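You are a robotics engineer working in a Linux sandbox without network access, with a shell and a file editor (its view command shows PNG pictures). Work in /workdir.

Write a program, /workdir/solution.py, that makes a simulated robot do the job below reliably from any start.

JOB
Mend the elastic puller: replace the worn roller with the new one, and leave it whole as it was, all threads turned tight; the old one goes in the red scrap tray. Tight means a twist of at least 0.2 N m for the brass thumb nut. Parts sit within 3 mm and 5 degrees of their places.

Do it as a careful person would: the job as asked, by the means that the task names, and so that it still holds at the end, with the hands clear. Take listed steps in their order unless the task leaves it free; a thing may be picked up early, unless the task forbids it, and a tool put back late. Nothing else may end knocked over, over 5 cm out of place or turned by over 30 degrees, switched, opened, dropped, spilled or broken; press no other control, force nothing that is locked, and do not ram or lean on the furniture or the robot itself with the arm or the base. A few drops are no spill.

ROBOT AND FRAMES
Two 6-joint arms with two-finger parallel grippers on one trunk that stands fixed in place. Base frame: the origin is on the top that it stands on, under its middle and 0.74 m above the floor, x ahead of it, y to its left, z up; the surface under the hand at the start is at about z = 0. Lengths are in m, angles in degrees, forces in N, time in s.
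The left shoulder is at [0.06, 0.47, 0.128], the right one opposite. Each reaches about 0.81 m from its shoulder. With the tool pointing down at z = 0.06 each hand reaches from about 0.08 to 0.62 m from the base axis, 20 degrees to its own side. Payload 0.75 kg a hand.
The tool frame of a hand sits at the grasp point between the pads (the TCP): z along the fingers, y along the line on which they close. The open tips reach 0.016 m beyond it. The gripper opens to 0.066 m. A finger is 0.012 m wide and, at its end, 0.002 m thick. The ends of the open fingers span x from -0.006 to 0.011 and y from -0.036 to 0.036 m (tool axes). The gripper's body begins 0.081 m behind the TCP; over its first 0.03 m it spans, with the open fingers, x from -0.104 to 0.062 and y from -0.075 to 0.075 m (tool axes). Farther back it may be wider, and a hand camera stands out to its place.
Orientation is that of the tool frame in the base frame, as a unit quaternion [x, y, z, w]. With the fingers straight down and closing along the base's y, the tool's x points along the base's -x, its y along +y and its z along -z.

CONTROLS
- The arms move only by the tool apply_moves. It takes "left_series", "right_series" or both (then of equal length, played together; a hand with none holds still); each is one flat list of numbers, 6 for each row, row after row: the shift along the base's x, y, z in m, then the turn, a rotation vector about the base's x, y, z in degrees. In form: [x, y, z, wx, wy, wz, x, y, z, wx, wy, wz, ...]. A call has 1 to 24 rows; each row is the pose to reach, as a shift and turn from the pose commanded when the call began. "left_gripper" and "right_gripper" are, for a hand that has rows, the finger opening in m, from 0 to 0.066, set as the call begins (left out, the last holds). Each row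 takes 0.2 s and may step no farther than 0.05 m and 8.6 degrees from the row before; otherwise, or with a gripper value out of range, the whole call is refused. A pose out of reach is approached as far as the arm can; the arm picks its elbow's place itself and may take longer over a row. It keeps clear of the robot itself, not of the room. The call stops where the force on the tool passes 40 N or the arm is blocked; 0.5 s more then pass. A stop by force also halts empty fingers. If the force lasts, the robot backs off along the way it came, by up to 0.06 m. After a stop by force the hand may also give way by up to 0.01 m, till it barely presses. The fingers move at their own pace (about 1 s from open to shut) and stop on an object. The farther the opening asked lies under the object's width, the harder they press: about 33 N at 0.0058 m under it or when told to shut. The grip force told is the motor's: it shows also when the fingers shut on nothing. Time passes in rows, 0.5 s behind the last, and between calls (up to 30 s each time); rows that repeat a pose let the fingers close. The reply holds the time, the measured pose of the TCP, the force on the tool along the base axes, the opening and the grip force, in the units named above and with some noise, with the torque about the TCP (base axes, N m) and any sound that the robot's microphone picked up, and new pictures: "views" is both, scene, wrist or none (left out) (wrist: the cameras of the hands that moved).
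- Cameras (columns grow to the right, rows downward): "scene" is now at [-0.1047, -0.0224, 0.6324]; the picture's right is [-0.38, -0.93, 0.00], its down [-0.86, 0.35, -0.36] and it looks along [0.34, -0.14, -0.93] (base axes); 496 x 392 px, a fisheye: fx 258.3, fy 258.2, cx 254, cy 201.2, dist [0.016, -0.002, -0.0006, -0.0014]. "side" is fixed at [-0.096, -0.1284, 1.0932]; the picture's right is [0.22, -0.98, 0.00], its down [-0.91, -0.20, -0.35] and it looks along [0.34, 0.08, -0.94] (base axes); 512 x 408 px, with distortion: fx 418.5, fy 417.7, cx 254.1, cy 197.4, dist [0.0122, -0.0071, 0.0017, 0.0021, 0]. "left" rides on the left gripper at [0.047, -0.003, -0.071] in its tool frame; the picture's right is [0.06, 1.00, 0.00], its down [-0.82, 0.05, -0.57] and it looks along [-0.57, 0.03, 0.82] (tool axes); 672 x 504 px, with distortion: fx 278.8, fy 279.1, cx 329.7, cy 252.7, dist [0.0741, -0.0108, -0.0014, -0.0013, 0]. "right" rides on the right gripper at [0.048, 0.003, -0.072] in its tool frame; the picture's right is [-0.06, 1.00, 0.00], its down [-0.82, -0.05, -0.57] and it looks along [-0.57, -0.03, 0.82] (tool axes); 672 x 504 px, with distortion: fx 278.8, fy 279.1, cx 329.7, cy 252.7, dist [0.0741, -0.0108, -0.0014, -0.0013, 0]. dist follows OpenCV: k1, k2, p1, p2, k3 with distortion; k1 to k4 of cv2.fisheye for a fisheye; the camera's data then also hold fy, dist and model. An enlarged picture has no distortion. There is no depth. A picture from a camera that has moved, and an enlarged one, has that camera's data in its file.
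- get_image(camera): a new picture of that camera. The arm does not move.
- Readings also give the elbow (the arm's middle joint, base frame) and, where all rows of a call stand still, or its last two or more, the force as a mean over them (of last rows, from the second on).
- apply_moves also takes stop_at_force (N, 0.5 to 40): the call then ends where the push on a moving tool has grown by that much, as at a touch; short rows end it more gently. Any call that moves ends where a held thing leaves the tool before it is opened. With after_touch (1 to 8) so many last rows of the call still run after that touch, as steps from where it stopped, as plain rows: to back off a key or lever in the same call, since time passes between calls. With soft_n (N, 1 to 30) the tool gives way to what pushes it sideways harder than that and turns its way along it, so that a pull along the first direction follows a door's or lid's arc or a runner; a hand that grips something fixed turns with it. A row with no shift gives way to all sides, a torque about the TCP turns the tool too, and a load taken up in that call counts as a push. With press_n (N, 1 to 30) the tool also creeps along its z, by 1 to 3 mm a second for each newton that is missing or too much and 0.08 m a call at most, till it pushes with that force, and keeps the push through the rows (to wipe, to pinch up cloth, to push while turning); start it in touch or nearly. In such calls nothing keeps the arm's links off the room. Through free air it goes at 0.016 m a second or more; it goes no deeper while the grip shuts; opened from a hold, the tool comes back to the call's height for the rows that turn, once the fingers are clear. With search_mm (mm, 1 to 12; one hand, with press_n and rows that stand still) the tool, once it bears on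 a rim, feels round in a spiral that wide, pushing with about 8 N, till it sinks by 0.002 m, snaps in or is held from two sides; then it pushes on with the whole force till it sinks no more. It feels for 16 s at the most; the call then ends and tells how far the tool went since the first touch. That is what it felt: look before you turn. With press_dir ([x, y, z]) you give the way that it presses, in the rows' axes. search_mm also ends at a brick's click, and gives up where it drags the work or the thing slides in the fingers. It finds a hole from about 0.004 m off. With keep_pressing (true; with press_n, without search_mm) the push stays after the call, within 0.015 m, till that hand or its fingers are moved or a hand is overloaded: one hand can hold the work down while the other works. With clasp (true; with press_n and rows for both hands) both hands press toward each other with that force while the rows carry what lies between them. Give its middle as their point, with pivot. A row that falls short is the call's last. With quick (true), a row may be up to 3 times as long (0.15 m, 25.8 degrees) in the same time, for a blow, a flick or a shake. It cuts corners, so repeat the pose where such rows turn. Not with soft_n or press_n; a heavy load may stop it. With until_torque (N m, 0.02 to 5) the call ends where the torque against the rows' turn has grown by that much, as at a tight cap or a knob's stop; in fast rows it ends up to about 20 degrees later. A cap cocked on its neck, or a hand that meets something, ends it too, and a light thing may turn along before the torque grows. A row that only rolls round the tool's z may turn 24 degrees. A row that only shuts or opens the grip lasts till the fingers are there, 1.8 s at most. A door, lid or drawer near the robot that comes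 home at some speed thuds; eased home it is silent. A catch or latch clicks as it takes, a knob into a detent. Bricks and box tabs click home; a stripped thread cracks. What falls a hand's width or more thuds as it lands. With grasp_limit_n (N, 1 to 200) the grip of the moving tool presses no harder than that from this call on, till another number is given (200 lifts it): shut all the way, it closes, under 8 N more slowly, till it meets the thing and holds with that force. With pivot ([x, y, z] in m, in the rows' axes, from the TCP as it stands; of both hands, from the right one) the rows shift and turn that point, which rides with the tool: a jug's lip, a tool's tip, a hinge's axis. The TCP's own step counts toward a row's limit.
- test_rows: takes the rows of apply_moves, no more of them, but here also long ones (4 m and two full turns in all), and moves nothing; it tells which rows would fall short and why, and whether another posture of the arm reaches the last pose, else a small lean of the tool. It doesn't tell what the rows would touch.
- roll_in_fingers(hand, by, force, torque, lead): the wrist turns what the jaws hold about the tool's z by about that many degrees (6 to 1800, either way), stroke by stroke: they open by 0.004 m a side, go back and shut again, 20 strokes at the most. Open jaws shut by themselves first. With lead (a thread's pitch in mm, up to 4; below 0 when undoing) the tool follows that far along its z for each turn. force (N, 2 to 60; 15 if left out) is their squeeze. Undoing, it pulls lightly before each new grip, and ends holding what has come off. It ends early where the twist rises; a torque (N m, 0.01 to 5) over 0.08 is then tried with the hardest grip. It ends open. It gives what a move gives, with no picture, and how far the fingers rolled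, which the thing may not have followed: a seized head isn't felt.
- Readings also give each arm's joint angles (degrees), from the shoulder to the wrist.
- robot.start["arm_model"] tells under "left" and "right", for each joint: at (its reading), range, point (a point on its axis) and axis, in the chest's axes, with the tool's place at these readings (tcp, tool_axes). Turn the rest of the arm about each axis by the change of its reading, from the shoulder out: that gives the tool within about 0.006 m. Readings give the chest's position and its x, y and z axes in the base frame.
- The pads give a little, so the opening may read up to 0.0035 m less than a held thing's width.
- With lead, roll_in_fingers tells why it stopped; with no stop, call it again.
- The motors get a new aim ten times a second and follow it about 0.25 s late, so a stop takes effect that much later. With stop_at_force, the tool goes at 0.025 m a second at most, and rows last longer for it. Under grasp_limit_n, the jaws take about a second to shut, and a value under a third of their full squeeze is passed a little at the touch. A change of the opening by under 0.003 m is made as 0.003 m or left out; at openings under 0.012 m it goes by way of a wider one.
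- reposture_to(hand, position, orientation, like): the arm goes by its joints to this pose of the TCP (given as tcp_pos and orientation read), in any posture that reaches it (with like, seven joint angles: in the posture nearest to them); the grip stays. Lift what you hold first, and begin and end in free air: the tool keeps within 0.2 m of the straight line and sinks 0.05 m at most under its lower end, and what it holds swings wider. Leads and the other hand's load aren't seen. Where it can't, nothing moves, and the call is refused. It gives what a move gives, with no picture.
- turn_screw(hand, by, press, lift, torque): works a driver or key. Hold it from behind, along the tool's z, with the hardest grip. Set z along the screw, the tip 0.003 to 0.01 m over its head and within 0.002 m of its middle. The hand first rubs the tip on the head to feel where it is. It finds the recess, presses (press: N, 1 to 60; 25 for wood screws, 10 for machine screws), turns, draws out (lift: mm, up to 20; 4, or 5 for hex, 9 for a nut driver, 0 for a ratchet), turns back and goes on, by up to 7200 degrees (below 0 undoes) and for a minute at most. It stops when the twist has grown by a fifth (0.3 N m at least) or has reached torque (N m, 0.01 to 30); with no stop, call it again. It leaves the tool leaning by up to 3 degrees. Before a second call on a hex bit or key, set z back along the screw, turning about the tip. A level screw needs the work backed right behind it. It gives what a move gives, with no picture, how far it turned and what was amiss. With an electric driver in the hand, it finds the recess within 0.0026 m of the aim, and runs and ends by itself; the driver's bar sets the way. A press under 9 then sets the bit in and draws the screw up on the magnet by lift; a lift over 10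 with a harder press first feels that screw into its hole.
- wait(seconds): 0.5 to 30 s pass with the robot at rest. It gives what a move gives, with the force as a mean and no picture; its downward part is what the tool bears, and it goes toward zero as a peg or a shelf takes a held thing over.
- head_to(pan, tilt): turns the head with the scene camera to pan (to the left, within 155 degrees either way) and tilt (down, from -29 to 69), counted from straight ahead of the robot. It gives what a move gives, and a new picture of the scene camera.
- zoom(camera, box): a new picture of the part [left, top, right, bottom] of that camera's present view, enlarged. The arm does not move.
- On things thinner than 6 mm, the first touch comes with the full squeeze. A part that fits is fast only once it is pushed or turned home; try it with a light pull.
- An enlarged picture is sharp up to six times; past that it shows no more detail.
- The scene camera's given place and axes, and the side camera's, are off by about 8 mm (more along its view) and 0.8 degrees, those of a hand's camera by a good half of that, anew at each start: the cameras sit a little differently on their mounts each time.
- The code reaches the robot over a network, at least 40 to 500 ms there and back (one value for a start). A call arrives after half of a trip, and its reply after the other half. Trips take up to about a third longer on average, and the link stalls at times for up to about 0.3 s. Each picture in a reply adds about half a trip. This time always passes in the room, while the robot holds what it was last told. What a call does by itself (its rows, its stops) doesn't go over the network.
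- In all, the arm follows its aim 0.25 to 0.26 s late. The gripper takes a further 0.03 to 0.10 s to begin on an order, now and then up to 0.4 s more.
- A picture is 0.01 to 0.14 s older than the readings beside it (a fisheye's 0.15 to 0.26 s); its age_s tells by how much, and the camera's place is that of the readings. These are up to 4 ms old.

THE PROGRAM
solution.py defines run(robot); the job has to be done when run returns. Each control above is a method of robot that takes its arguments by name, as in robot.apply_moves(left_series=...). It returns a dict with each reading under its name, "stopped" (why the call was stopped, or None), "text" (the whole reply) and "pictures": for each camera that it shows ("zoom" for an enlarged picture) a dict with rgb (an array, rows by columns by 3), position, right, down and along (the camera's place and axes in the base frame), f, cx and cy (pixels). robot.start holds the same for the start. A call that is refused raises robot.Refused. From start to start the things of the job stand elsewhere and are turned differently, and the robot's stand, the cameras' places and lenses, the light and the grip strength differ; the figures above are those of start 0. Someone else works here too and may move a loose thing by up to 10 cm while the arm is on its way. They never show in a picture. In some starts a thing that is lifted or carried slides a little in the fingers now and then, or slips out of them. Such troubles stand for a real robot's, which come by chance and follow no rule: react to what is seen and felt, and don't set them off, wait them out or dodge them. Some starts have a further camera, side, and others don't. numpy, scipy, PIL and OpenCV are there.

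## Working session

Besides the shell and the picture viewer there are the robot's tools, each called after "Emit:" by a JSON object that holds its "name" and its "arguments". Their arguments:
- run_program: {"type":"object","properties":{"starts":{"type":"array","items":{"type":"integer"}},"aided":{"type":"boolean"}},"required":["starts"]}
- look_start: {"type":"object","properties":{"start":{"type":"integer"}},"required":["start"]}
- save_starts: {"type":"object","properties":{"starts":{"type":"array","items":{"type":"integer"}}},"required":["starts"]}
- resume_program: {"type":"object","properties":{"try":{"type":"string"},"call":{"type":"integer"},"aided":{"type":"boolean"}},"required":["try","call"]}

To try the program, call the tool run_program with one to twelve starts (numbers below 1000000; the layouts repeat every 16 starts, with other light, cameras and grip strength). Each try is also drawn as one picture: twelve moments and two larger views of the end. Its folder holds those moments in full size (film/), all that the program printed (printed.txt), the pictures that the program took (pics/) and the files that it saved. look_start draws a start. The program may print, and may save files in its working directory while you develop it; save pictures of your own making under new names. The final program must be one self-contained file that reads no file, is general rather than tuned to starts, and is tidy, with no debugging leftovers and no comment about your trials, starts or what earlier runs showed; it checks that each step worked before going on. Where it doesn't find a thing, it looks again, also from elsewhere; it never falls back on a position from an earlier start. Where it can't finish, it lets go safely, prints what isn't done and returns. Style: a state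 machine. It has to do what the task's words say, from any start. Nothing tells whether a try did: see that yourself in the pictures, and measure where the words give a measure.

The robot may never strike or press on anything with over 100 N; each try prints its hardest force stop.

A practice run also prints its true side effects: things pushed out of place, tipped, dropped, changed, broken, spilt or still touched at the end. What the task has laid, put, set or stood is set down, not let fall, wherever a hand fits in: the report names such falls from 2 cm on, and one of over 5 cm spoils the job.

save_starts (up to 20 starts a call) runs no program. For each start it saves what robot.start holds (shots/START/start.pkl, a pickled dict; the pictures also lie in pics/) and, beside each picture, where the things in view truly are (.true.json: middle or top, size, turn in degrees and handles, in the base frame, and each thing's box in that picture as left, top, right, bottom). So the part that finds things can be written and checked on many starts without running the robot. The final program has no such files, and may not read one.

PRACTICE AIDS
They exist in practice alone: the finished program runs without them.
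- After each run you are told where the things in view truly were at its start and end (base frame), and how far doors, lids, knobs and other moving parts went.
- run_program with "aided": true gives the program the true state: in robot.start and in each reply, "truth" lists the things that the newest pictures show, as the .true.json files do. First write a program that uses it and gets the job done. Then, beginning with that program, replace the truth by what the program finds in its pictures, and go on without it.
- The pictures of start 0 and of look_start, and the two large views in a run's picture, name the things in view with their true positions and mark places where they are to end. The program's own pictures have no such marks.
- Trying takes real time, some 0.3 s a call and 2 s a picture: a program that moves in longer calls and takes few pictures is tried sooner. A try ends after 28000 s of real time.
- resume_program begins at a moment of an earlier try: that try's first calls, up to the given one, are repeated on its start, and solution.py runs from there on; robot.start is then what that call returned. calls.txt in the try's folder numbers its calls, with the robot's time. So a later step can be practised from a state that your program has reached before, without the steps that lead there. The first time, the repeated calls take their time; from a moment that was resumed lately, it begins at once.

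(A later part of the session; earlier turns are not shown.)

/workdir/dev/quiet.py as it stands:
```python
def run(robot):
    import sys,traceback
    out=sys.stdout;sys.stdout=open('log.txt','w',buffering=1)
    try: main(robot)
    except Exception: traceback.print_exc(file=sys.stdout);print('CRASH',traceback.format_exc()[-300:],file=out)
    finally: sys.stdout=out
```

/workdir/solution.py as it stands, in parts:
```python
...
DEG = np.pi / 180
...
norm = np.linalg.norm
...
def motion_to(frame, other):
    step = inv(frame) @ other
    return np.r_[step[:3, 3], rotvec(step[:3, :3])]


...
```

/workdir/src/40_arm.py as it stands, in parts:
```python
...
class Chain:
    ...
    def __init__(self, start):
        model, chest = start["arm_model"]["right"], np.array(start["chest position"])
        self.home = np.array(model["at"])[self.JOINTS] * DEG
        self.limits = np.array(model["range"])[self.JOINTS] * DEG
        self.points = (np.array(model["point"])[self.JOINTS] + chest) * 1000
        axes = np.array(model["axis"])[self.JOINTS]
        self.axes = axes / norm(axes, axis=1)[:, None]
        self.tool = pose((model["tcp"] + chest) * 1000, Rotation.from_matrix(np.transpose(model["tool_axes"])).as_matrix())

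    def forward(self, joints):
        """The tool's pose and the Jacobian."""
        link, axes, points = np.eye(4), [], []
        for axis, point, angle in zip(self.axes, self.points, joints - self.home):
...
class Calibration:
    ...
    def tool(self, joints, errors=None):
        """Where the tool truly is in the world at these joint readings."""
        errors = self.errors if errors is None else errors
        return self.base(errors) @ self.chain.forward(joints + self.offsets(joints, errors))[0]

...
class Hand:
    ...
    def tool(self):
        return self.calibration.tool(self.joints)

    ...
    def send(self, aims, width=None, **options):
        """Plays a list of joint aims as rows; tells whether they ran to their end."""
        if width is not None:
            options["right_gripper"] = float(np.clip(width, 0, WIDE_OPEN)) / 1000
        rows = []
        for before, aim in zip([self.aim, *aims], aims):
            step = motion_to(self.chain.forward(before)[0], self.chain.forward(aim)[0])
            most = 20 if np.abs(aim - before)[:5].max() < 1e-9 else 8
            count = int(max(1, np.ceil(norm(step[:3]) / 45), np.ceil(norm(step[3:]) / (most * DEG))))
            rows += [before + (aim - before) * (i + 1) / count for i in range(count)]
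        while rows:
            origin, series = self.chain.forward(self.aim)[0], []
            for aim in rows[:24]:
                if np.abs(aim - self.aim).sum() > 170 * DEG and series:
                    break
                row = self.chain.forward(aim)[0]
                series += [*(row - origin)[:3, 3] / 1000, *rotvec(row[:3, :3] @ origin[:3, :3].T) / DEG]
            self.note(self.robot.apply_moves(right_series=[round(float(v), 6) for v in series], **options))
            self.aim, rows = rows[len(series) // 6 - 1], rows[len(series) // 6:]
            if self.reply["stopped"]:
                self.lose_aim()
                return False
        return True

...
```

```bash
cd /workdir; grep -v -e '^go' -e '^fingers' -e '^see' runs/009_start3/log.txt | sed -e "s/('brass thumb nut', array//g" | cut -c1-200 | head -60
```

```text
reposture tool [ 368.6 -465.4  284.8] w 65.9 gf 0.1 F [1.4, 0.1, 3.8] [0.01, 0.1, -0.01] None t 0.8 []
bias [-0.01  0.6   0.31  0.01  0.01 -0.01]
[  0.59   0.17  -0.22  -3.24  -2.91   4.33  -0.04   0.    -1.69   3.66  -2.39   0.02  -0.05   0.13 -18.69   8.71   0.16   0.01   0.04   0.41] [-0.08  1.13  0.35 -0.08  0.07 -0.06] [0.27 0.65 0.38 0.14
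down tool [ -89.19 -119.58   17.98] w 28.8 gf 32.8 F [-1.3, -0.4, 2.1] [-0.09, -0.02, -0.02] None t 61.0 []
truth [('hand wheel', array([ -89., -120.,    9.]), -90.0, 1)]
open tool [ -89.   -119.09   17.98] w 41.8 gf 0.1 F [-0.2, -1.8, 0.5] [-0.08, 0.01, -0.07] None t 62.5 []
truth [('hand wheel', array([ -89., -120.,    9.]), -90.0, 0)]
back j6 149.5 lag 0.54 [ -0.06 -52.6  164.54] [-0.07 -0.12] w 35.7 [3.9, 4.0, 1.1] 0.09 [] 71.9
grip j6 149.5 lag -0.10 [  0.23 -53.78 139.18] [ 0.06 -0.11] w 24.8 [1.4, -0.1, 1.6] 0.07 [] 80.6
  r j6 149.5 lag -0.45 [  0.23 -53.78 139.18] [ 0.06 -0.11] w 24.8 [2.1, 1.0, -0.1] 0.04 [] 81.4
  r j6 148.0 lag -1.01 [  0.23 -53.76 139.21] [ 0.15 -0.09] w 24.8 [3.2, 4.1, 3.7] -0.2 [] 82.2
  r j6 145.9 lag -0.93 [  0.22 -53.77 139.21] [ 0.17 -0.  ] w 24.8 [3.4, 3.0, 3.1] -0.19 [] 82.9
  r j6 143.6 lag -0.62 [  0.22 -53.78 139.19] [ 0.09 -0.  ] w 24.8 [2.2, 2.7, 1.7] -0.1 [] 83.7
  r j6 141.4 lag -0.38 [  0.23 -53.78 139.19] [ 0.09 -0.09] w 24.8 [2.7, 4.4, 3.4] -0.13 [] 84.4
  r j6 139.7 lag -0.71 [  0.23 -53.77 139.19] [ 0.09 -0.15] w 24.8 [3.9, 4.9, 3.1] -0.13 [] 85.2
  r j6 137.6 lag -0.64 [  0.23 -53.78 139.29] [ 0.09 -0.06] w 24.8 [0.4, 0.9, -0.2] -0.17 [] 85.9
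Traceback (most recent call last):
  File "solution.py", line 734, in run
    try: main(robot)
         ~~~~^^^^^^^
  File "solution.py", line 723, in main
    h.roll(-150);tl('turned');t.truth('brass');z=h.tool[2,3];aim=h.aim
    ~~~~~~^^^^^^
  File "solution.py", line 573, in roll
    return self.send([np.r_[self.aim[:5], angle * DEG]], **options)
           ~~~~~~~~~^^^^^^^^^^^^^^^^^^^^^^^^^^^^^^^^^^^^^^^^^^^^^^^
  File "solution.py", line 557, in send
    self.note(self.robot.apply_moves(right_series=[round(float(v), 6) for v in series], **options))
              ~~~~~~~~~~~~~~~~~~~~~~^^^^^^^^^^^^^^^^^^^^^^^^^^^^^^^^^^^^^^^^^^^^^^^^^^^^^^^^^^^^^^
Refused: row 1 steps farther than a row can; nothing moved
```

```bash
cd /workdir; python3 - <<'E'
s=open('/workdir/src/40_arm.py').read()
s=s.replace('''.as_matrix())

    def forward''','''.as_matrix())
        self.axes[5] = self.tool[:3, 2] * np.sign(self.axes[5] @ self.tool[:3, 2])
        self.points[5] = self.tool[:3, 3]

    def forward''')
open('/workdir/src/40_arm.py','w').write(s)
E
sed -i '/if i==0 and y<0/,+1d' dev/t1a.py
cat src/10* src/20* src/30* src/40* dev/t1.py dev/t1a.py dev/quiet.py > solution.py
```

```text
(no output)
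```

Emit:
{"name": "run_program", "arguments": {"starts": [3], "aided": true}}

```text
start 3: the program ran to its end; ended at 74 s after 50 calls; force stops 0; side effects: ep nut1 is still touched; picture: runs/010_start3/film.png
truly, at the start (base frame, m): new roller middle [0.25, -0.121, 0.013], turned -29.0 degrees; side flange middle [0.345, -0.11, 0.098], turned -90.0 degrees; bearing bridge middle [0.345, -0.11, 0.111], turned -90.0 degrees; brass thumb nut middle [0.345, -0.056, 0.125], turned -90.0 degrees; brass thumb nut middle [0.345, -0.164, 0.125], turned -90.0 degrees; hand wheel middle [0.345, -0.11, 0.128], turned -90.0 degrees; red scrap tray top [0.378, -0.305, 0.004], turned 67.0 degrees; cartridge heater middle [0.358, 0.425, 0.03], turned -90.0 degrees; cartridge heater middle [0.322, 0.425, 0.03], turned -90.0 degrees; cartridge heater middle [0.286, 0.425, 0.03], turned -90.0 degrees; scrap tray middle [0.378, -0.305, 0.015], turned 67.0 degrees; cup die leaflet middle [0.604, 0.285, 0.133], turned -90.0 degrees; elastic puller leaflet middle [0.605, -0.264, 0.133], turned -90.0 degrees; ceramic spacer middle [0.335, 0.16, 0.014], turned -90.0 degrees; ceramic spacer middle [0.28, 0.16, 0.014], turned -90.0 degrees; insulating plate middle [0.41, 0.125, 0.011], turned -90.0 degrees
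truly, at the end (base frame, m): new roller middle [0.25, -0.121, 0.013], turned -29.0 degrees; side flange middle [0.345, -0.11, 0.098], turned -90.0 degrees; bearing bridge middle [0.345, -0.11, 0.111], turned -90.0 degrees; brass thumb nut middle [0.345, -0.056, 0.125], turned -90.0 degrees; brass thumb nut middle [0.345, -0.164, 0.125], turned -90.0 degrees; hand wheel middle [0.255, -0.229, 0.009], turned -90.0 degrees; red scrap tray top [0.378, -0.305, 0.004], turned 67.0 degrees; scrap tray middle [0.378, -0.305, 0.015], turned 67.0 degrees; cartridge heater middle [0.358, 0.425, 0.03], turned -90.0 degrees; cartridge heater middle [0.322, 0.425, 0.03], turned -90.0 degrees; elastic puller leaflet middle [0.605, -0.264, 0.133], turned -90.0 degrees; cartridge heater middle [0.286, 0.425, 0.03], turned -90.0 degrees; steel thumb nut middle [0.335, 0.1, 0.012], turned -90.0 degrees; steel thumb nut middle [0.28, 0.1, 0.012], turned -90.0 degrees; insulating plate middle [0.41, 0.125, 0.011], turned -90.0 degrees; cup die leaflet middle [0.604, 0.285, 0.133], turned -90.0 degrees
CRASH ^^^^^^^^^^^^^^^^^^^^^^^^^^^^^^^^^^^^^^^^^^^^^^^
           ~~~~~~~~~~~~^^
Refused: row 1 steps farther than a row can; nothing moved
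```

```bash
cd /workdir; grep -v -e '^go' -e '^fingers' -e '^see' runs/010_start3/log.txt | sed -e "s/('brass thumb nut', array//g" | cut -c1-200 | tail -n +8| head -48
```

```text
back j6 149.3 lag 0.72 [ -0.83 -54.12 160.73] [-0.32 -0.17] w 35.7 [-0.8, -1.9, -2.2] 0.07 [] 66.5
grip j6 149.5 lag -0.05 [  0.46 -53.42 139.13] [ 0.07 -0.1 ] w 24.8 [3.7, 2.4, 2.8] 0.05 [] 73.7
Traceback (most recent call last):
  File "solution.py", line 734, in run
    try: main(robot)
         ~~~~^^^^^^^
  File "solution.py", line 723, in main
    h.roll(-150);tl('turned');t.truth('brass');z=h.tool[2,3];aim=h.aim
    ~~~~~~^^^^^^
  File "solution.py", line 575, in roll
    return self.send([np.r_[self.aim[:5], angle * DEG]], **options)
           ~~~~~~~~~^^^^^^^^^^^^^^^^^^^^^^^^^^^^^^^^^^^^^^^^^^^^^^^
  File "solution.py", line 559, in send
    self.note(self.robot.apply_moves(right_series=[round(float(v), 6) for v in series], **options))
              ~~~~~~~~~~~~~~~~~~~~~~^^^^^^^^^^^^^^^^^^^^^^^^^^^^^^^^^^^^^^^^^^^^^^^^^^^^^^^^^^^^^^
Refused: row 1 steps farther than a row can; nothing moved
```

```bash
cd /workdir; python3 - <<'E'
s=open('/workdir/src/40_arm.py').read()
s=s.replace('''            most = 20 if np.abs(aim - before)[:5].max() < 1e-9 else 8
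''','').replace("(most * DEG)","(8.2 * DEG)")
open('/workdir/src/40_arm.py','w').write(s)
E
cat src/10* src/20* src/30* src/40* dev/t1.py dev/t1a.py dev/quiet.py > solution.py
```

```text
(no output)
```

Emit:
{"name": "run_program", "arguments": {"starts": [3], "aided": true}}

```text
start 3: the program ran to its end; ended at 79 s after 53 calls; force stops 0; side effects: ep nut1 is still touched; picture: runs/011_start3/film.png
truly, at the start (base frame, m): new roller middle [0.25, -0.121, 0.013], turned -29.0 degrees; side flange middle [0.345, -0.11, 0.098], turned -90.0 degrees; bearing bridge middle [0.345, -0.11, 0.111], turned -90.0 degrees; brass thumb nut middle [0.345, -0.056, 0.125], turned -90.0 degrees; brass thumb nut middle [0.345, -0.164, 0.125], turned -90.0 degrees; hand wheel middle [0.345, -0.11, 0.128], turned -90.0 degrees; red scrap tray top [0.378, -0.305, 0.004], turned 67.0 degrees; cartridge heater middle [0.358, 0.425, 0.03], turned -90.0 degrees; cartridge heater middle [0.322, 0.425, 0.03], turned -90.0 degrees; cartridge heater middle [0.286, 0.425, 0.03], turned -90.0 degrees; scrap tray middle [0.378, -0.305, 0.015], turned 67.0 degrees; cup die leaflet middle [0.604, 0.285, 0.133], turned -90.0 degrees; elastic puller leaflet middle [0.605, -0.264, 0.133], turned -90.0 degrees; ceramic spacer middle [0.335, 0.16, 0.014], turned -90.0 degrees; ceramic spacer middle [0.28, 0.16, 0.014], turned -90.0 degrees; insulating plate middle [0.41, 0.125, 0.011], turned -90.0 degrees
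truly, at the end (base frame, m): new roller middle [0.25, -0.121, 0.013], turned -29.0 degrees; side flange middle [0.345, -0.11, 0.098], turned -90.0 degrees; bearing bridge middle [0.345, -0.11, 0.111], turned -90.0 degrees; brass thumb nut middle [0.345, -0.056, 0.125], turned -90.0 degrees; brass thumb nut middle [0.345, -0.164, 0.125], turned -90.0 degrees; hand wheel middle [0.256, -0.229, 0.009], turned -84.0 degrees; red scrap tray top [0.378, -0.305, 0.004], turned 67.0 degrees; scrap tray middle [0.378, -0.305, 0.015], turned 67.0 degrees; cartridge heater middle [0.358, 0.425, 0.03], turned -90.0 degrees; cartridge heater middle [0.322, 0.425, 0.03], turned -90.0 degrees; elastic puller leaflet middle [0.605, -0.264, 0.133], turned -90.0 degrees; cartridge heater middle [0.286, 0.425, 0.03], turned -90.0 degrees; steel thumb nut middle [0.335, 0.1, 0.012], turned -90.0 degrees; steel thumb nut middle [0.28, 0.1, 0.012], turned -90.0 degrees; insulating plate middle [0.41, 0.125, 0.011], turned -90.0 degrees; cup die leaflet middle [0.604, 0.285, 0.133], turned -90.0 degrees
CRASH ^^^^^^^^^^^^^^^^^^^^^^^^^^^^^^^^^^^^^^^^^^^^^^^
           ~~~~~~~~~~~~^^
Refused: row 1 steps farther than a row can; nothing moved
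```

```bash
cd /workdir; grep -v -e '^go' -e '^fingers' -e '^see' -e '^back' runs/011_start3/log.txt | sed -e "s/('brass thumb nut', array//g" | cut -c1-200 | tail -n +8| head -36
```

```text
grip j6 149.5 lag 0.17 [  0.07 -54.16 139.02] [ 0.16 -0.2 ] w 24.8 [1.3, 0.8, 0.0] 0.07 [] 79.2
Traceback (most recent call last):
  File "solution.py", line 733, in run
    try: main(robot)
         ~~~~^^^^^^^
  File "solution.py", line 722, in main
    h.roll(-150);tl('turned');t.truth('brass');z=h.tool[2,3];aim=h.aim
    ~~~~~~^^^^^^
  File "solution.py", line 574, in roll
    return self.send([np.r_[self.aim[:5], angle * DEG]], **options)
           ~~~~~~~~~^^^^^^^^^^^^^^^^^^^^^^^^^^^^^^^^^^^^^^^^^^^^^^^
  File "solution.py", line 558, in send
    self.note(self.robot.apply_moves(right_series=[round(float(v), 6) for v in series], **options))
              ~~~~~~~~~~~~~~~~~~~~~~^^^^^^^^^^^^^^^^^^^^^^^^^^^^^^^^^^^^^^^^^^^^^^^^^^^^^^^^^^^^^^
Refused: row 1 steps farther than a row can; nothing moved
```

```bash
cd /workdir; python3 - <<'E'
s=open('/workdir/src/40_arm.py').read()
a=s.index("            step = motion_to(self.chain");b=s.index("            rows += [before")
s=s[:a]+'''            step = self.chain.forward((before + aim) / 2)[1] @ (aim - before)
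            most = 16 if np.abs(aim - before)[:5].max() < 1e-9 else 8
            count = int(max(1, np.ceil(norm(step[:3]) / 45), np.ceil(norm(step[3:]) / (most * DEG))))
'''+s[b:]
open('/workdir/src/40_arm.py','w').write(s)
E
cat src/10* src/20* src/30* src/40* dev/t1.py dev/t1a.py dev/quiet.py > solution.py
```

```text
(no output)
```

Emit:
{"name": "run_program", "arguments": {"starts": [3], "aided": true}}

```text
start 3: the program ran to its end; ended at 432 s after 287 calls; force stops 0; side effects: none; picture: runs/012_start3/film.png
truly, at the start (base frame, m): new roller middle [0.25, -0.121, 0.013], turned -29.0 degrees; side flange middle [0.345, -0.11, 0.098], turned -90.0 degrees; bearing bridge middle [0.345, -0.11, 0.111], turned -90.0 degrees; brass thumb nut middle [0.345, -0.056, 0.125], turned -90.0 degrees; brass thumb nut middle [0.345, -0.164, 0.125], turned -90.0 degrees; hand wheel middle [0.345, -0.11, 0.128], turned -90.0 degrees; red scrap tray top [0.378, -0.305, 0.004], turned 67.0 degrees; cartridge heater middle [0.358, 0.425, 0.03], turned -90.0 degrees; cartridge heater middle [0.322, 0.425, 0.03], turned -90.0 degrees; cartridge heater middle [0.286, 0.425, 0.03], turned -90.0 degrees; scrap tray middle [0.378, -0.305, 0.015], turned 67.0 degrees; cup die leaflet middle [0.604, 0.285, 0.133], turned -90.0 degrees; elastic puller leaflet middle [0.605, -0.264, 0.133], turned -90.0 degrees; ceramic spacer middle [0.335, 0.16, 0.014], turned -90.0 degrees; ceramic spacer middle [0.28, 0.16, 0.014], turned -90.0 degrees; insulating plate middle [0.41, 0.125, 0.011], turned -90.0 degrees
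truly, at the end (base frame, m): new roller middle [0.25, -0.121, 0.013], turned -29.0 degrees; side flange middle [0.345, -0.11, 0.098], turned -90.0 degrees; bearing bridge middle [0.345, -0.11, 0.111], turned -90.0 degrees; brass thumb nut middle [0.155, -0.229, 0.009], turned -63.0 degrees; brass thumb nut middle [0.203, -0.23, 0.009], turned -47.0 degrees; hand wheel middle [0.255, -0.23, 0.009], turned -90.0 degrees; red scrap tray top [0.378, -0.305, 0.004], turned 67.0 degrees; cartridge heater middle [0.358, 0.425, 0.03], turned -90.0 degrees; cartridge heater middle [0.322, 0.425, 0.03], turned -90.0 degrees; cartridge heater middle [0.286, 0.425, 0.03], turned -90.0 degrees; scrap tray middle [0.378, -0.305, 0.015], turned 67.0 degrees; cup die leaflet middle [0.604, 0.285, 0.133], turned -90.0 degrees; steel thumb nut middle [0.28, 0.1, 0.012], turned -90.0 degrees; steel thumb nut middle [0.335, 0.1, 0.012], turned -90.0 degrees; ceramic spacer middle [0.335, 0.16, 0.014], turned -90.0 degrees; ceramic spacer middle [0.28, 0.16, 0.014], turned -90.0 degrees
```

```bash
cd /workdir; grep -v -e '^go' -e '^fingers' -e '^see' -e '^back' runs/012_start3/log.txt | sed -e "s/('brass thumb nut', array//g" | cut -c1-200 | tail -n +8| head -36
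```

```text
grip j6 149.9 lag -0.12 [  0.34 -54.24 139.18] [ 0.29 -0.21] w 24.8 [1.4, -1.0, -0.5] 0.13 [] 79.2
turned j6 -149.2 lag -0.78 [ -0.06 -54.08 140.34] [ 0.12 -0.  ] w 24.8 [0.9, 0.7, 0.6] -0.16 [] 84.1
truth [([  0.,  54., 125.]), -90.0, 0), ([  0., -54., 126.]), -151.0, 0)]
pull j6 -149.6 lag -0.41 [ -0.06 -53.96 140.44] [ 0.14 -0.13] w 24.8 [-3.8, -3.0, -14.3] -0.13 [] 85.2
grip j6 149.7 lag -0.10 [  0.24 -54.15 139.73] [ 0.12 -0.36] w 24.1 [1.0, 1.5, 0.3] 0.05 [] 97.1
turned j6 -149.4 lag -0.63 [  0.45 -54.16 140.64] [ 0.15 -0.23] w 23.9 [0.6, 0.9, -0.5] -0.08 [] 102.0
truth [([  0.,  54., 125.]), -90.0, 0), ([  0., -54., 127.]), 150.0, 0)]
pull j6 -149.6 lag -0.40 [  0.45 -54.13 140.78] [ 0.29 -0.33] w 23.9 [-4.0, -3.8, -13.0] -0.13 [] 103.0
grip j6 149.4 lag -0.03 [ -0.05 -54.31 140.48] [-0.1  -0.11] w 24.4 [-1.4, -0.2, 0.4] 0.0 [] 114.1
turned j6 -149.5 lag -0.50 [ -0.35 -54.21 141.28] [-0.1  -0.05] w 24.1 [-0.8, -1.4, 0.1] -0.11 [] 119.0
truth [([  0.,  54., 125.]), -90.0, 0), ([  0., -54., 128.]), 89.0, 0)]
pull j6 -149.7 lag -0.32 [ -0.35 -54.2  141.41] [ 0.01 -0.04] w 24.1 [-3.2, -2.1, -11.6] -0.06 [] 120.1
grip j6 149.7 lag -0.02 [  0.24 -54.05 141.69] [ 0.31 -0.06] w 24.8 [1.8, 1.9, 0.6] 0.03 [] 145.3
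turned j6 -149.3 lag -0.72 [ -0.05 -54.17 142.77] [0.24 0.01] w 24.8 [0.6, -1.0, 1.8] -0.08 [] 150.3
truth [([  0.,  54., 125.]), -90.0, 0), ([  0., -54., 129.]), 28.0, 0)]
pull j6 -149.6 lag -0.39 [ -0.05 -54.17 142.77] [0.24 0.  ] w 24.8 [-3.7, -3.5, -12.1] -0.08 [] 151.3
grip j6 149.7 lag -0.17 [  0.54 -53.76 142.99] [0.33 0.1 ] w 24.1 [0.9, 0.0, 0.1] 0.07 [] 159.8
turned j6 -149.3 lag -0.65 [  0.75 -54.08 143.99] [0.33 0.14] w 24.1 [-0.9, -1.2, -0.4] -0.13 [] 164.7
truth [([  0.,  54., 125.]), -90.0, 0), ([  0., -54., 130.]), -32.0, 0)]
pull j6 -149.8 lag -0.19 [  0.76 -54.09 144.04] [ 0.13 -0.03] w 24.1 [-2.0, -1.8, -11.4] -0.13 [] 165.8
grip j6 149.3 lag -0.04 [  0.16 -54.11 144.7 ] [-0.   -0.05] w 23.9 [0.4, 0.5, -0.2] 0.01 [] 182.9
turned j6 -149.2 lag -0.80 [  0.07 -53.9  145.51] [ 0.01 -0.02] w 23.9 [-0.8, 0.1, 1.4] -0.13 [] 187.8
truth [([  0.,  54., 125.]), -90.0, 0), ([  0., -54., 131.]), -94.0, 0)]
pull j6 -149.5 lag -0.47 [  0.07 -54.   145.58] [-0.08 -0.17] w 23.9 [-3.8, -4.2, -13.0] -0.09 [] 188.8
grip j6 149.4 lag 0.04 [  0.35 -53.19 145.63] [0.1  0.19] w 24.8 [3.6, 3.5, 1.2] -0.02 [] 203.2
turned j6 -149.1 lag -0.91 [  0.97 -53.98 146.59] [0.34 0.14] w 24.8 [1.2, 1.2, 2.3] -0.09 [] 208.1
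truth [([  0.,  54., 125.]), -90.0, 0), ([  0., -54., 132.]), -155.0, 0)]
pull j6 -149.6 lag -0.45 [  0.97 -53.98 146.69] [0.34 0.13] w 24.8 [-3.0, -3.3, -12.6] -0.14 [] 209.1
grip j6 149.6 lag -0.11 [  0.37 -54.   146.65] [0.18 0.1 ] w 24.8 [0.5, 0.0, -0.4] -0.01 [] 220.2
turned j6 -149.4 lag -0.55 [  0.17 -54.01 147.03] [0.11 0.09] w 24.6 [0.9, -0.6, 0.0] -0.07 [] 225.1
truth [([  0.,  54., 125.]), -90.0, 0), ([  0., -54., 133.]), 144.0, 0)]
pull j6 -149.6 lag -0.39 [ -0.59 -54.53 150.55] [-0.19 -0.19] w 24.6 [-2.1, -3.5, -4.5] -0.08 [] 226.1
truth [([  0.,  54., 125.]), -90.0, 0), ([  0., -53., 160.]), -47.0, 0)]
down tool [-141.81 -119.94   23.54] w 24.6 gf 32.8 F [-1.5, -2.0, 9.6] [-0.24, 0.12, -0.01] None t 243.4 []
truth [([  0.,  54., 125.]), -90.0, 0), ([-142., -120.,    9.]), -47.0, 0)]
open tool [-140.31 -118.19   22.95] w 39.7 gf 0.2 F [-1.5, 0.1, 2.5] [-0.08, 0.02, -0.01] None t 244.9 []
```

```bash
cd /workdir; ls; ls src dev runs; wc -l src/* dev/*
```

```text
dev
mont.py
pics
runs
shots
solution.py
src
start0
dev:
bundle.py
fing.py
g3.py
items.pkl
k1.py
k2.py
kin0.py
quiet.py
t1.py
t1a.py
viz.py

runs:
002_start0
003_start0
004_start0
004_start1
004_start5
005_start0
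006_start0
006_start3
007_start3
008_start3
009_start3
010_start3
011_start3
012_start3

src:
10_geometry.py
20_models.py
30_vision.py
40_arm.py
   171 src/10_geometry.py
    70 src/20_models.py
   162 src/30_vision.py
   258 src/40_arm.py
    24 dev/bundle.py
    40 dev/fing.py
    46 dev/g3.py
  2854 dev/items.pkl
    28 dev/k1.py
    24 dev/k2.py
    46 dev/kin0.py
     6 dev/quiet.py
    52 dev/t1.py
    17 dev/t1a.py
    23 dev/viz.py
  3821 total
```

```bash
cd /workdir; cat src/10_geometry.py src/20_models.py
```

```text
import cv2
import numpy as np
from scipy.spatial import ConvexHull, cKDTree
from scipy.spatial.transform import Rotation

# ---------------------------------------------------------------- geometry
# Lengths are in mm, poses are 4x4 matrices, small motions are [shift, rotation vector].

DEG = np.pi / 180
DOWN = np.diag([-1.0, 1.0, -1.0])
UP = np.array([0.0, 0.0, 1.0])
norm = np.linalg.norm


def rot(vector):
    return cv2.Rodrigues(np.asarray(vector, float))[0]


def rotvec(matrix):
    return Rotation.from_matrix(matrix).as_rotvec()


def pose(place=(0, 0, 0), turn=np.eye(3)):
    out = np.eye(4)
    out[:3, :3], out[:3, 3] = turn, place
    return out


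def inv(frame):
    return pose(-frame[:3, :3].T @ frame[:3, 3], frame[:3, :3].T)


def carry(frame, points):
    return np.asarray(points, float) @ frame[:3, :3].T + frame[:3, 3]


def upright(x, y, z=0.0, yaw=0.0):
    return pose((x, y, z), rot(UP * yaw * DEG))


def hand_down(x, y, z, yaw):
    """Tool pose with the fingers straight down; at yaw 0 they close along the base's y."""
    return pose((x, y, z), rot(UP * yaw * DEG) @ DOWN)


def yaw_of(frame):
    return np.arctan2(-frame[0, 1], frame[1, 1]) / DEG


def tilt_of(frame):
    return np.arccos(np.clip(frame[2, 2], -1, 1)) / DEG


def wrap(angle, period=360.0):
    return (angle + period / 2) % period - period / 2


def raised(frame, height):
    return pose(frame[:3, 3] + UP * height, frame[:3, :3])


def moved(frame, motion):
    """The frame after a small motion given in its own axes."""
    return frame @ pose(motion[:3], rot(motion[3:]))


def motion_to(frame, other):
    step = inv(frame) @ other
    return np.r_[step[:3, 3], rotvec(step[:3, :3])]


def spread(shift, turn):
    """Information matrix of a pose that is known to so many mm and degrees."""
    return np.diag(1 / np.r_[np.broadcast_to(shift, 3), np.broadcast_to(turn, 3) * DEG] ** 2)


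class Solid:
    """A convex lump that hides what lies behind it."""

    def __init__(self, corners):
        self.corners = np.asarray(corners, float)
        self.planes = np.unique(ConvexHull(self.corners).equations.round(5), axis=0)

    def hides(self, eye, points, margin):
        start = points @ self.planes[:, :3].T + self.planes[:, 3] - margin
        rate = (eye - points) @ self.planes[:, :3].T
        rate[np.abs(rate) < 1e-9] = 1e-9
        at = -start / rate
        enter = np.where(rate < 0, at, 0).max(1).clip(0)
        leave = np.where(rate > 0, at, 1).min(1).clip(None, 1)
        return enter < leave

    def distance(self, points):
        return (points @ self.planes[:, :3].T + self.planes[:, 3]).max(1)


class Shape:
    """A rigid thing as solids, and the edges by which it is recognised."""

    def __init__(self):
        self.solids, self.curves, self.barrels = [], [], []

    def line(self, a, b, step=2.0):
        a, b = np.array(a, float), np.array(b, float)
        count = max(2, int(norm(b - a) / step + 0.37))
        share = (np.arange(count)[:, None] + 0.5) / count
        self.curves.append((a + share * (b - a), np.tile((b - a) / norm(b - a), (count, 1))))
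        return self

    def ring(self, radius, z, x=0.0, y=0.0):
        angle = np.linspace(0, 2 * np.pi, 24 if radius < 7 else 64, endpoint=False)
        cos, sin, zero = np.cos(angle), np.sin(angle), 0 * angle
        self.curves.append((np.c_[x + radius * cos, y + radius * sin, z + zero], np.c_[-sin, cos, zero]))
        return self

    def cylinder(self, radius, low, high, x=0.0, y=0.0, edges=("top", "foot", "sides")):
        angle = np.linspace(0, 2 * np.pi, 24, endpoint=False)
        self.solids.append(Solid([(x + radius * np.cos(a), y + radius * np.sin(a), z)
                                  for a in angle for z in (low, high)]))
        if "top" in edges:
            self.ring(radius, high, x, y)
        if "foot" in edges:
            self.ring(radius, low, x, y)
        if "sides" in edges:
            self.barrels.append((x, y, radius, low, high))
        return self

    def rectangle(self, xs, ys, z, corner=1.5, step=2.0):
        for x in xs:
            self.line((x, min(ys) + corner, z), (x, max(ys) - corner, z), step)
        for y in ys:
            self.line((min(xs) + corner, y, z), (max(xs) - corner, y, z), step)
        return self

    def box(self, xs, ys, zs):
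        self.solids.append(Solid([(x, y, z) for x in xs for y in ys for z in zs]))
        return self

    def plus(self, other, at):
        """This shape together with another one that is shifted by `at`."""
        both, at = Shape(), np.asarray(at, float)
        both.solids = self.solids + [Solid(s.corners + at) for s in other.solids]
        both.curves = self.curves + [(p + at, t) for p, t in other.curves]
        both.barrels = self.barrels + [(x + at[0], y + at[1], r, lo + at[2], hi + at[2])
                                       for x, y, r, lo, hi in other.barrels]
        return both

    def outline(self, eye):
        """Points, tangents and curve numbers of all edges, the barrels' sides as seen from `eye`."""
        curves = list(self.curves)
        for x, y, radius, low, high in self.barrels:
            away = max(np.hypot(eye[0] - x, eye[1] - y), radius)
            count = max(2, int((high - low) / 1.5 + 0.37))
            zs = low + (np.arange(count) + 1) / (count + 1) * (high - low)
            for side in (-1, 1):
                angle = np.arctan2(eye[1] - y, eye[0] - x) + side * np.arccos(radius / away)
                points = np.c_[0 * zs + x + radius * np.cos(angle), 0 * zs + y + radius * np.sin(angle), zs]
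                curves.append((points, np.tile(UP, (count, 1))))
        numbers = np.concatenate([np.full(len(p), i) for i, (p, _) in enumerate(curves)])
        return np.vstack([p for p, _ in curves]), np.vstack([t for _, t in curves]), numbers

    def hides(self, eye, points, margin):
        hidden = np.zeros(len(points), bool)
        for solid in self.solids:
            hidden |= solid.hides(eye, points, margin)
        return hidden

    def distance(self, points):
        return np.min([solid.distance(points) for solid in self.solids], axis=0)


# ---------------------------------------------------------------- the things, as they are made
# The world's frame is the puller's own: origin on the bench under the shaft, y along the bridge,
# the idler on the -x side. A loose part has its origin in the middle of its underside.

STUD_Y, STUD_TOP, SHAFT_TOP = 54.0, 128.0, 130.0
PLATE_TOP = 62.6
TIP = 16.0
WIDE_OPEN = 66.0


def frame_shape():
    shape, xs, ys, feet = Shape(), (-51.9, 34.0), (-75.8, 75.8), (-46.0, 28.0)
    shape.box(xs, ys, (54.4, PLATE_TOP)).rectangle(xs, ys, PLATE_TOP, 3, 2.5).rectangle(xs, ys, 54.4, 3, 3)
    shape.cylinder(10.9, PLATE_TOP, 89.9, -33.0, edges=["top"])
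    shape.cylinder(4.0, PLATE_TOP, SHAFT_TOP, edges=[])
    for side in (-1, 1):
        shape.cylinder(2.65, PLATE_TOP, 94.0, -28.3, side * 44.0, edges=["top", "sides"])
        shape.cylinder(8.0, PLATE_TOP, 106.0, 0, side * STUD_Y, edges=["top", "sides"])
        shape.cylinder(4.0, 106.0, STUD_TOP, 0, side * STUD_Y, edges=[])
        shape.box(feet, (side * 68, side * 75.8), (0, 54.4)).box(feet, (side * 68, side * 94.1), (0, 4))
        shape.line((feet[0] + 2, side * 94.1, 4), (feet[1] - 2, side * 94.1, 4), 4)
        for x in feet:
            shape.line((x, side * 80, 4), (x, side * 93, 4), 4)
        for x in (-36.6, 16.0):
            shape.ring(2.15, 9.7, x, side * 84.3)
    return shape


def wheel_shape():
    return Shape().cylinder(14.86, 0, 16.5).cylinder(13.5, 16.5, 18, edges=["top"])


def nut_shape():
    shape = Shape().cylinder(7.5, 0, 8.2, edges=["foot", "sides"]).cylinder(12.67, 8.2, 17.7, edges=["foot", "sides"])
    return shape.cylinder(12.5, 17.7, 18, edges=["top"]).ring(4.46, 18)


def bridge_shape():
    shape, xs, ys = Shape(), (-13, 13), (-68, 68)
    return shape.box(xs, ys, (0, 9.85)).rectangle(xs, ys, 9.85, 7).rectangle(xs, ys, 0, 7)


def flange_shape():
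    return Shape().cylinder(23.0, 0, 12)


def roller_shape():
    return Shape().cylinder(20.0, 0, 26)


def finger_shape(width):
    shape = Shape()
    for side in (-1, 1):
        def at(x, y, z):
            return x, side * (width / 2 + y), z
        shape.line(at(7.6, -0.07, TIP), at(-0.2, -0.07, TIP), 0.5)
        shape.line(at(-1.18, -0.07, TIP), at(-21.61, 5.58, -40), 1.7)
        shape.line(at(8.59, 1.91, TIP), at(14.71, 14.72, -14), 1.2)
    return shape


def finger_bulk(width):
    shape = Shape()
    for side in (-1, 1):
        tip = [(-1.2, 0, TIP), (8.6, 0, TIP), (-1.2, 2, TIP), (8.6, 2, TIP)]
        root = [(-29, 7, -60), (21, 7, -60), (-29, 34, -60), (24, 34, -60)]
        shape.solids.append(Solid([(x, side * (width / 2 + y), z) for x, y, z in tip + root]))
    return shape
```

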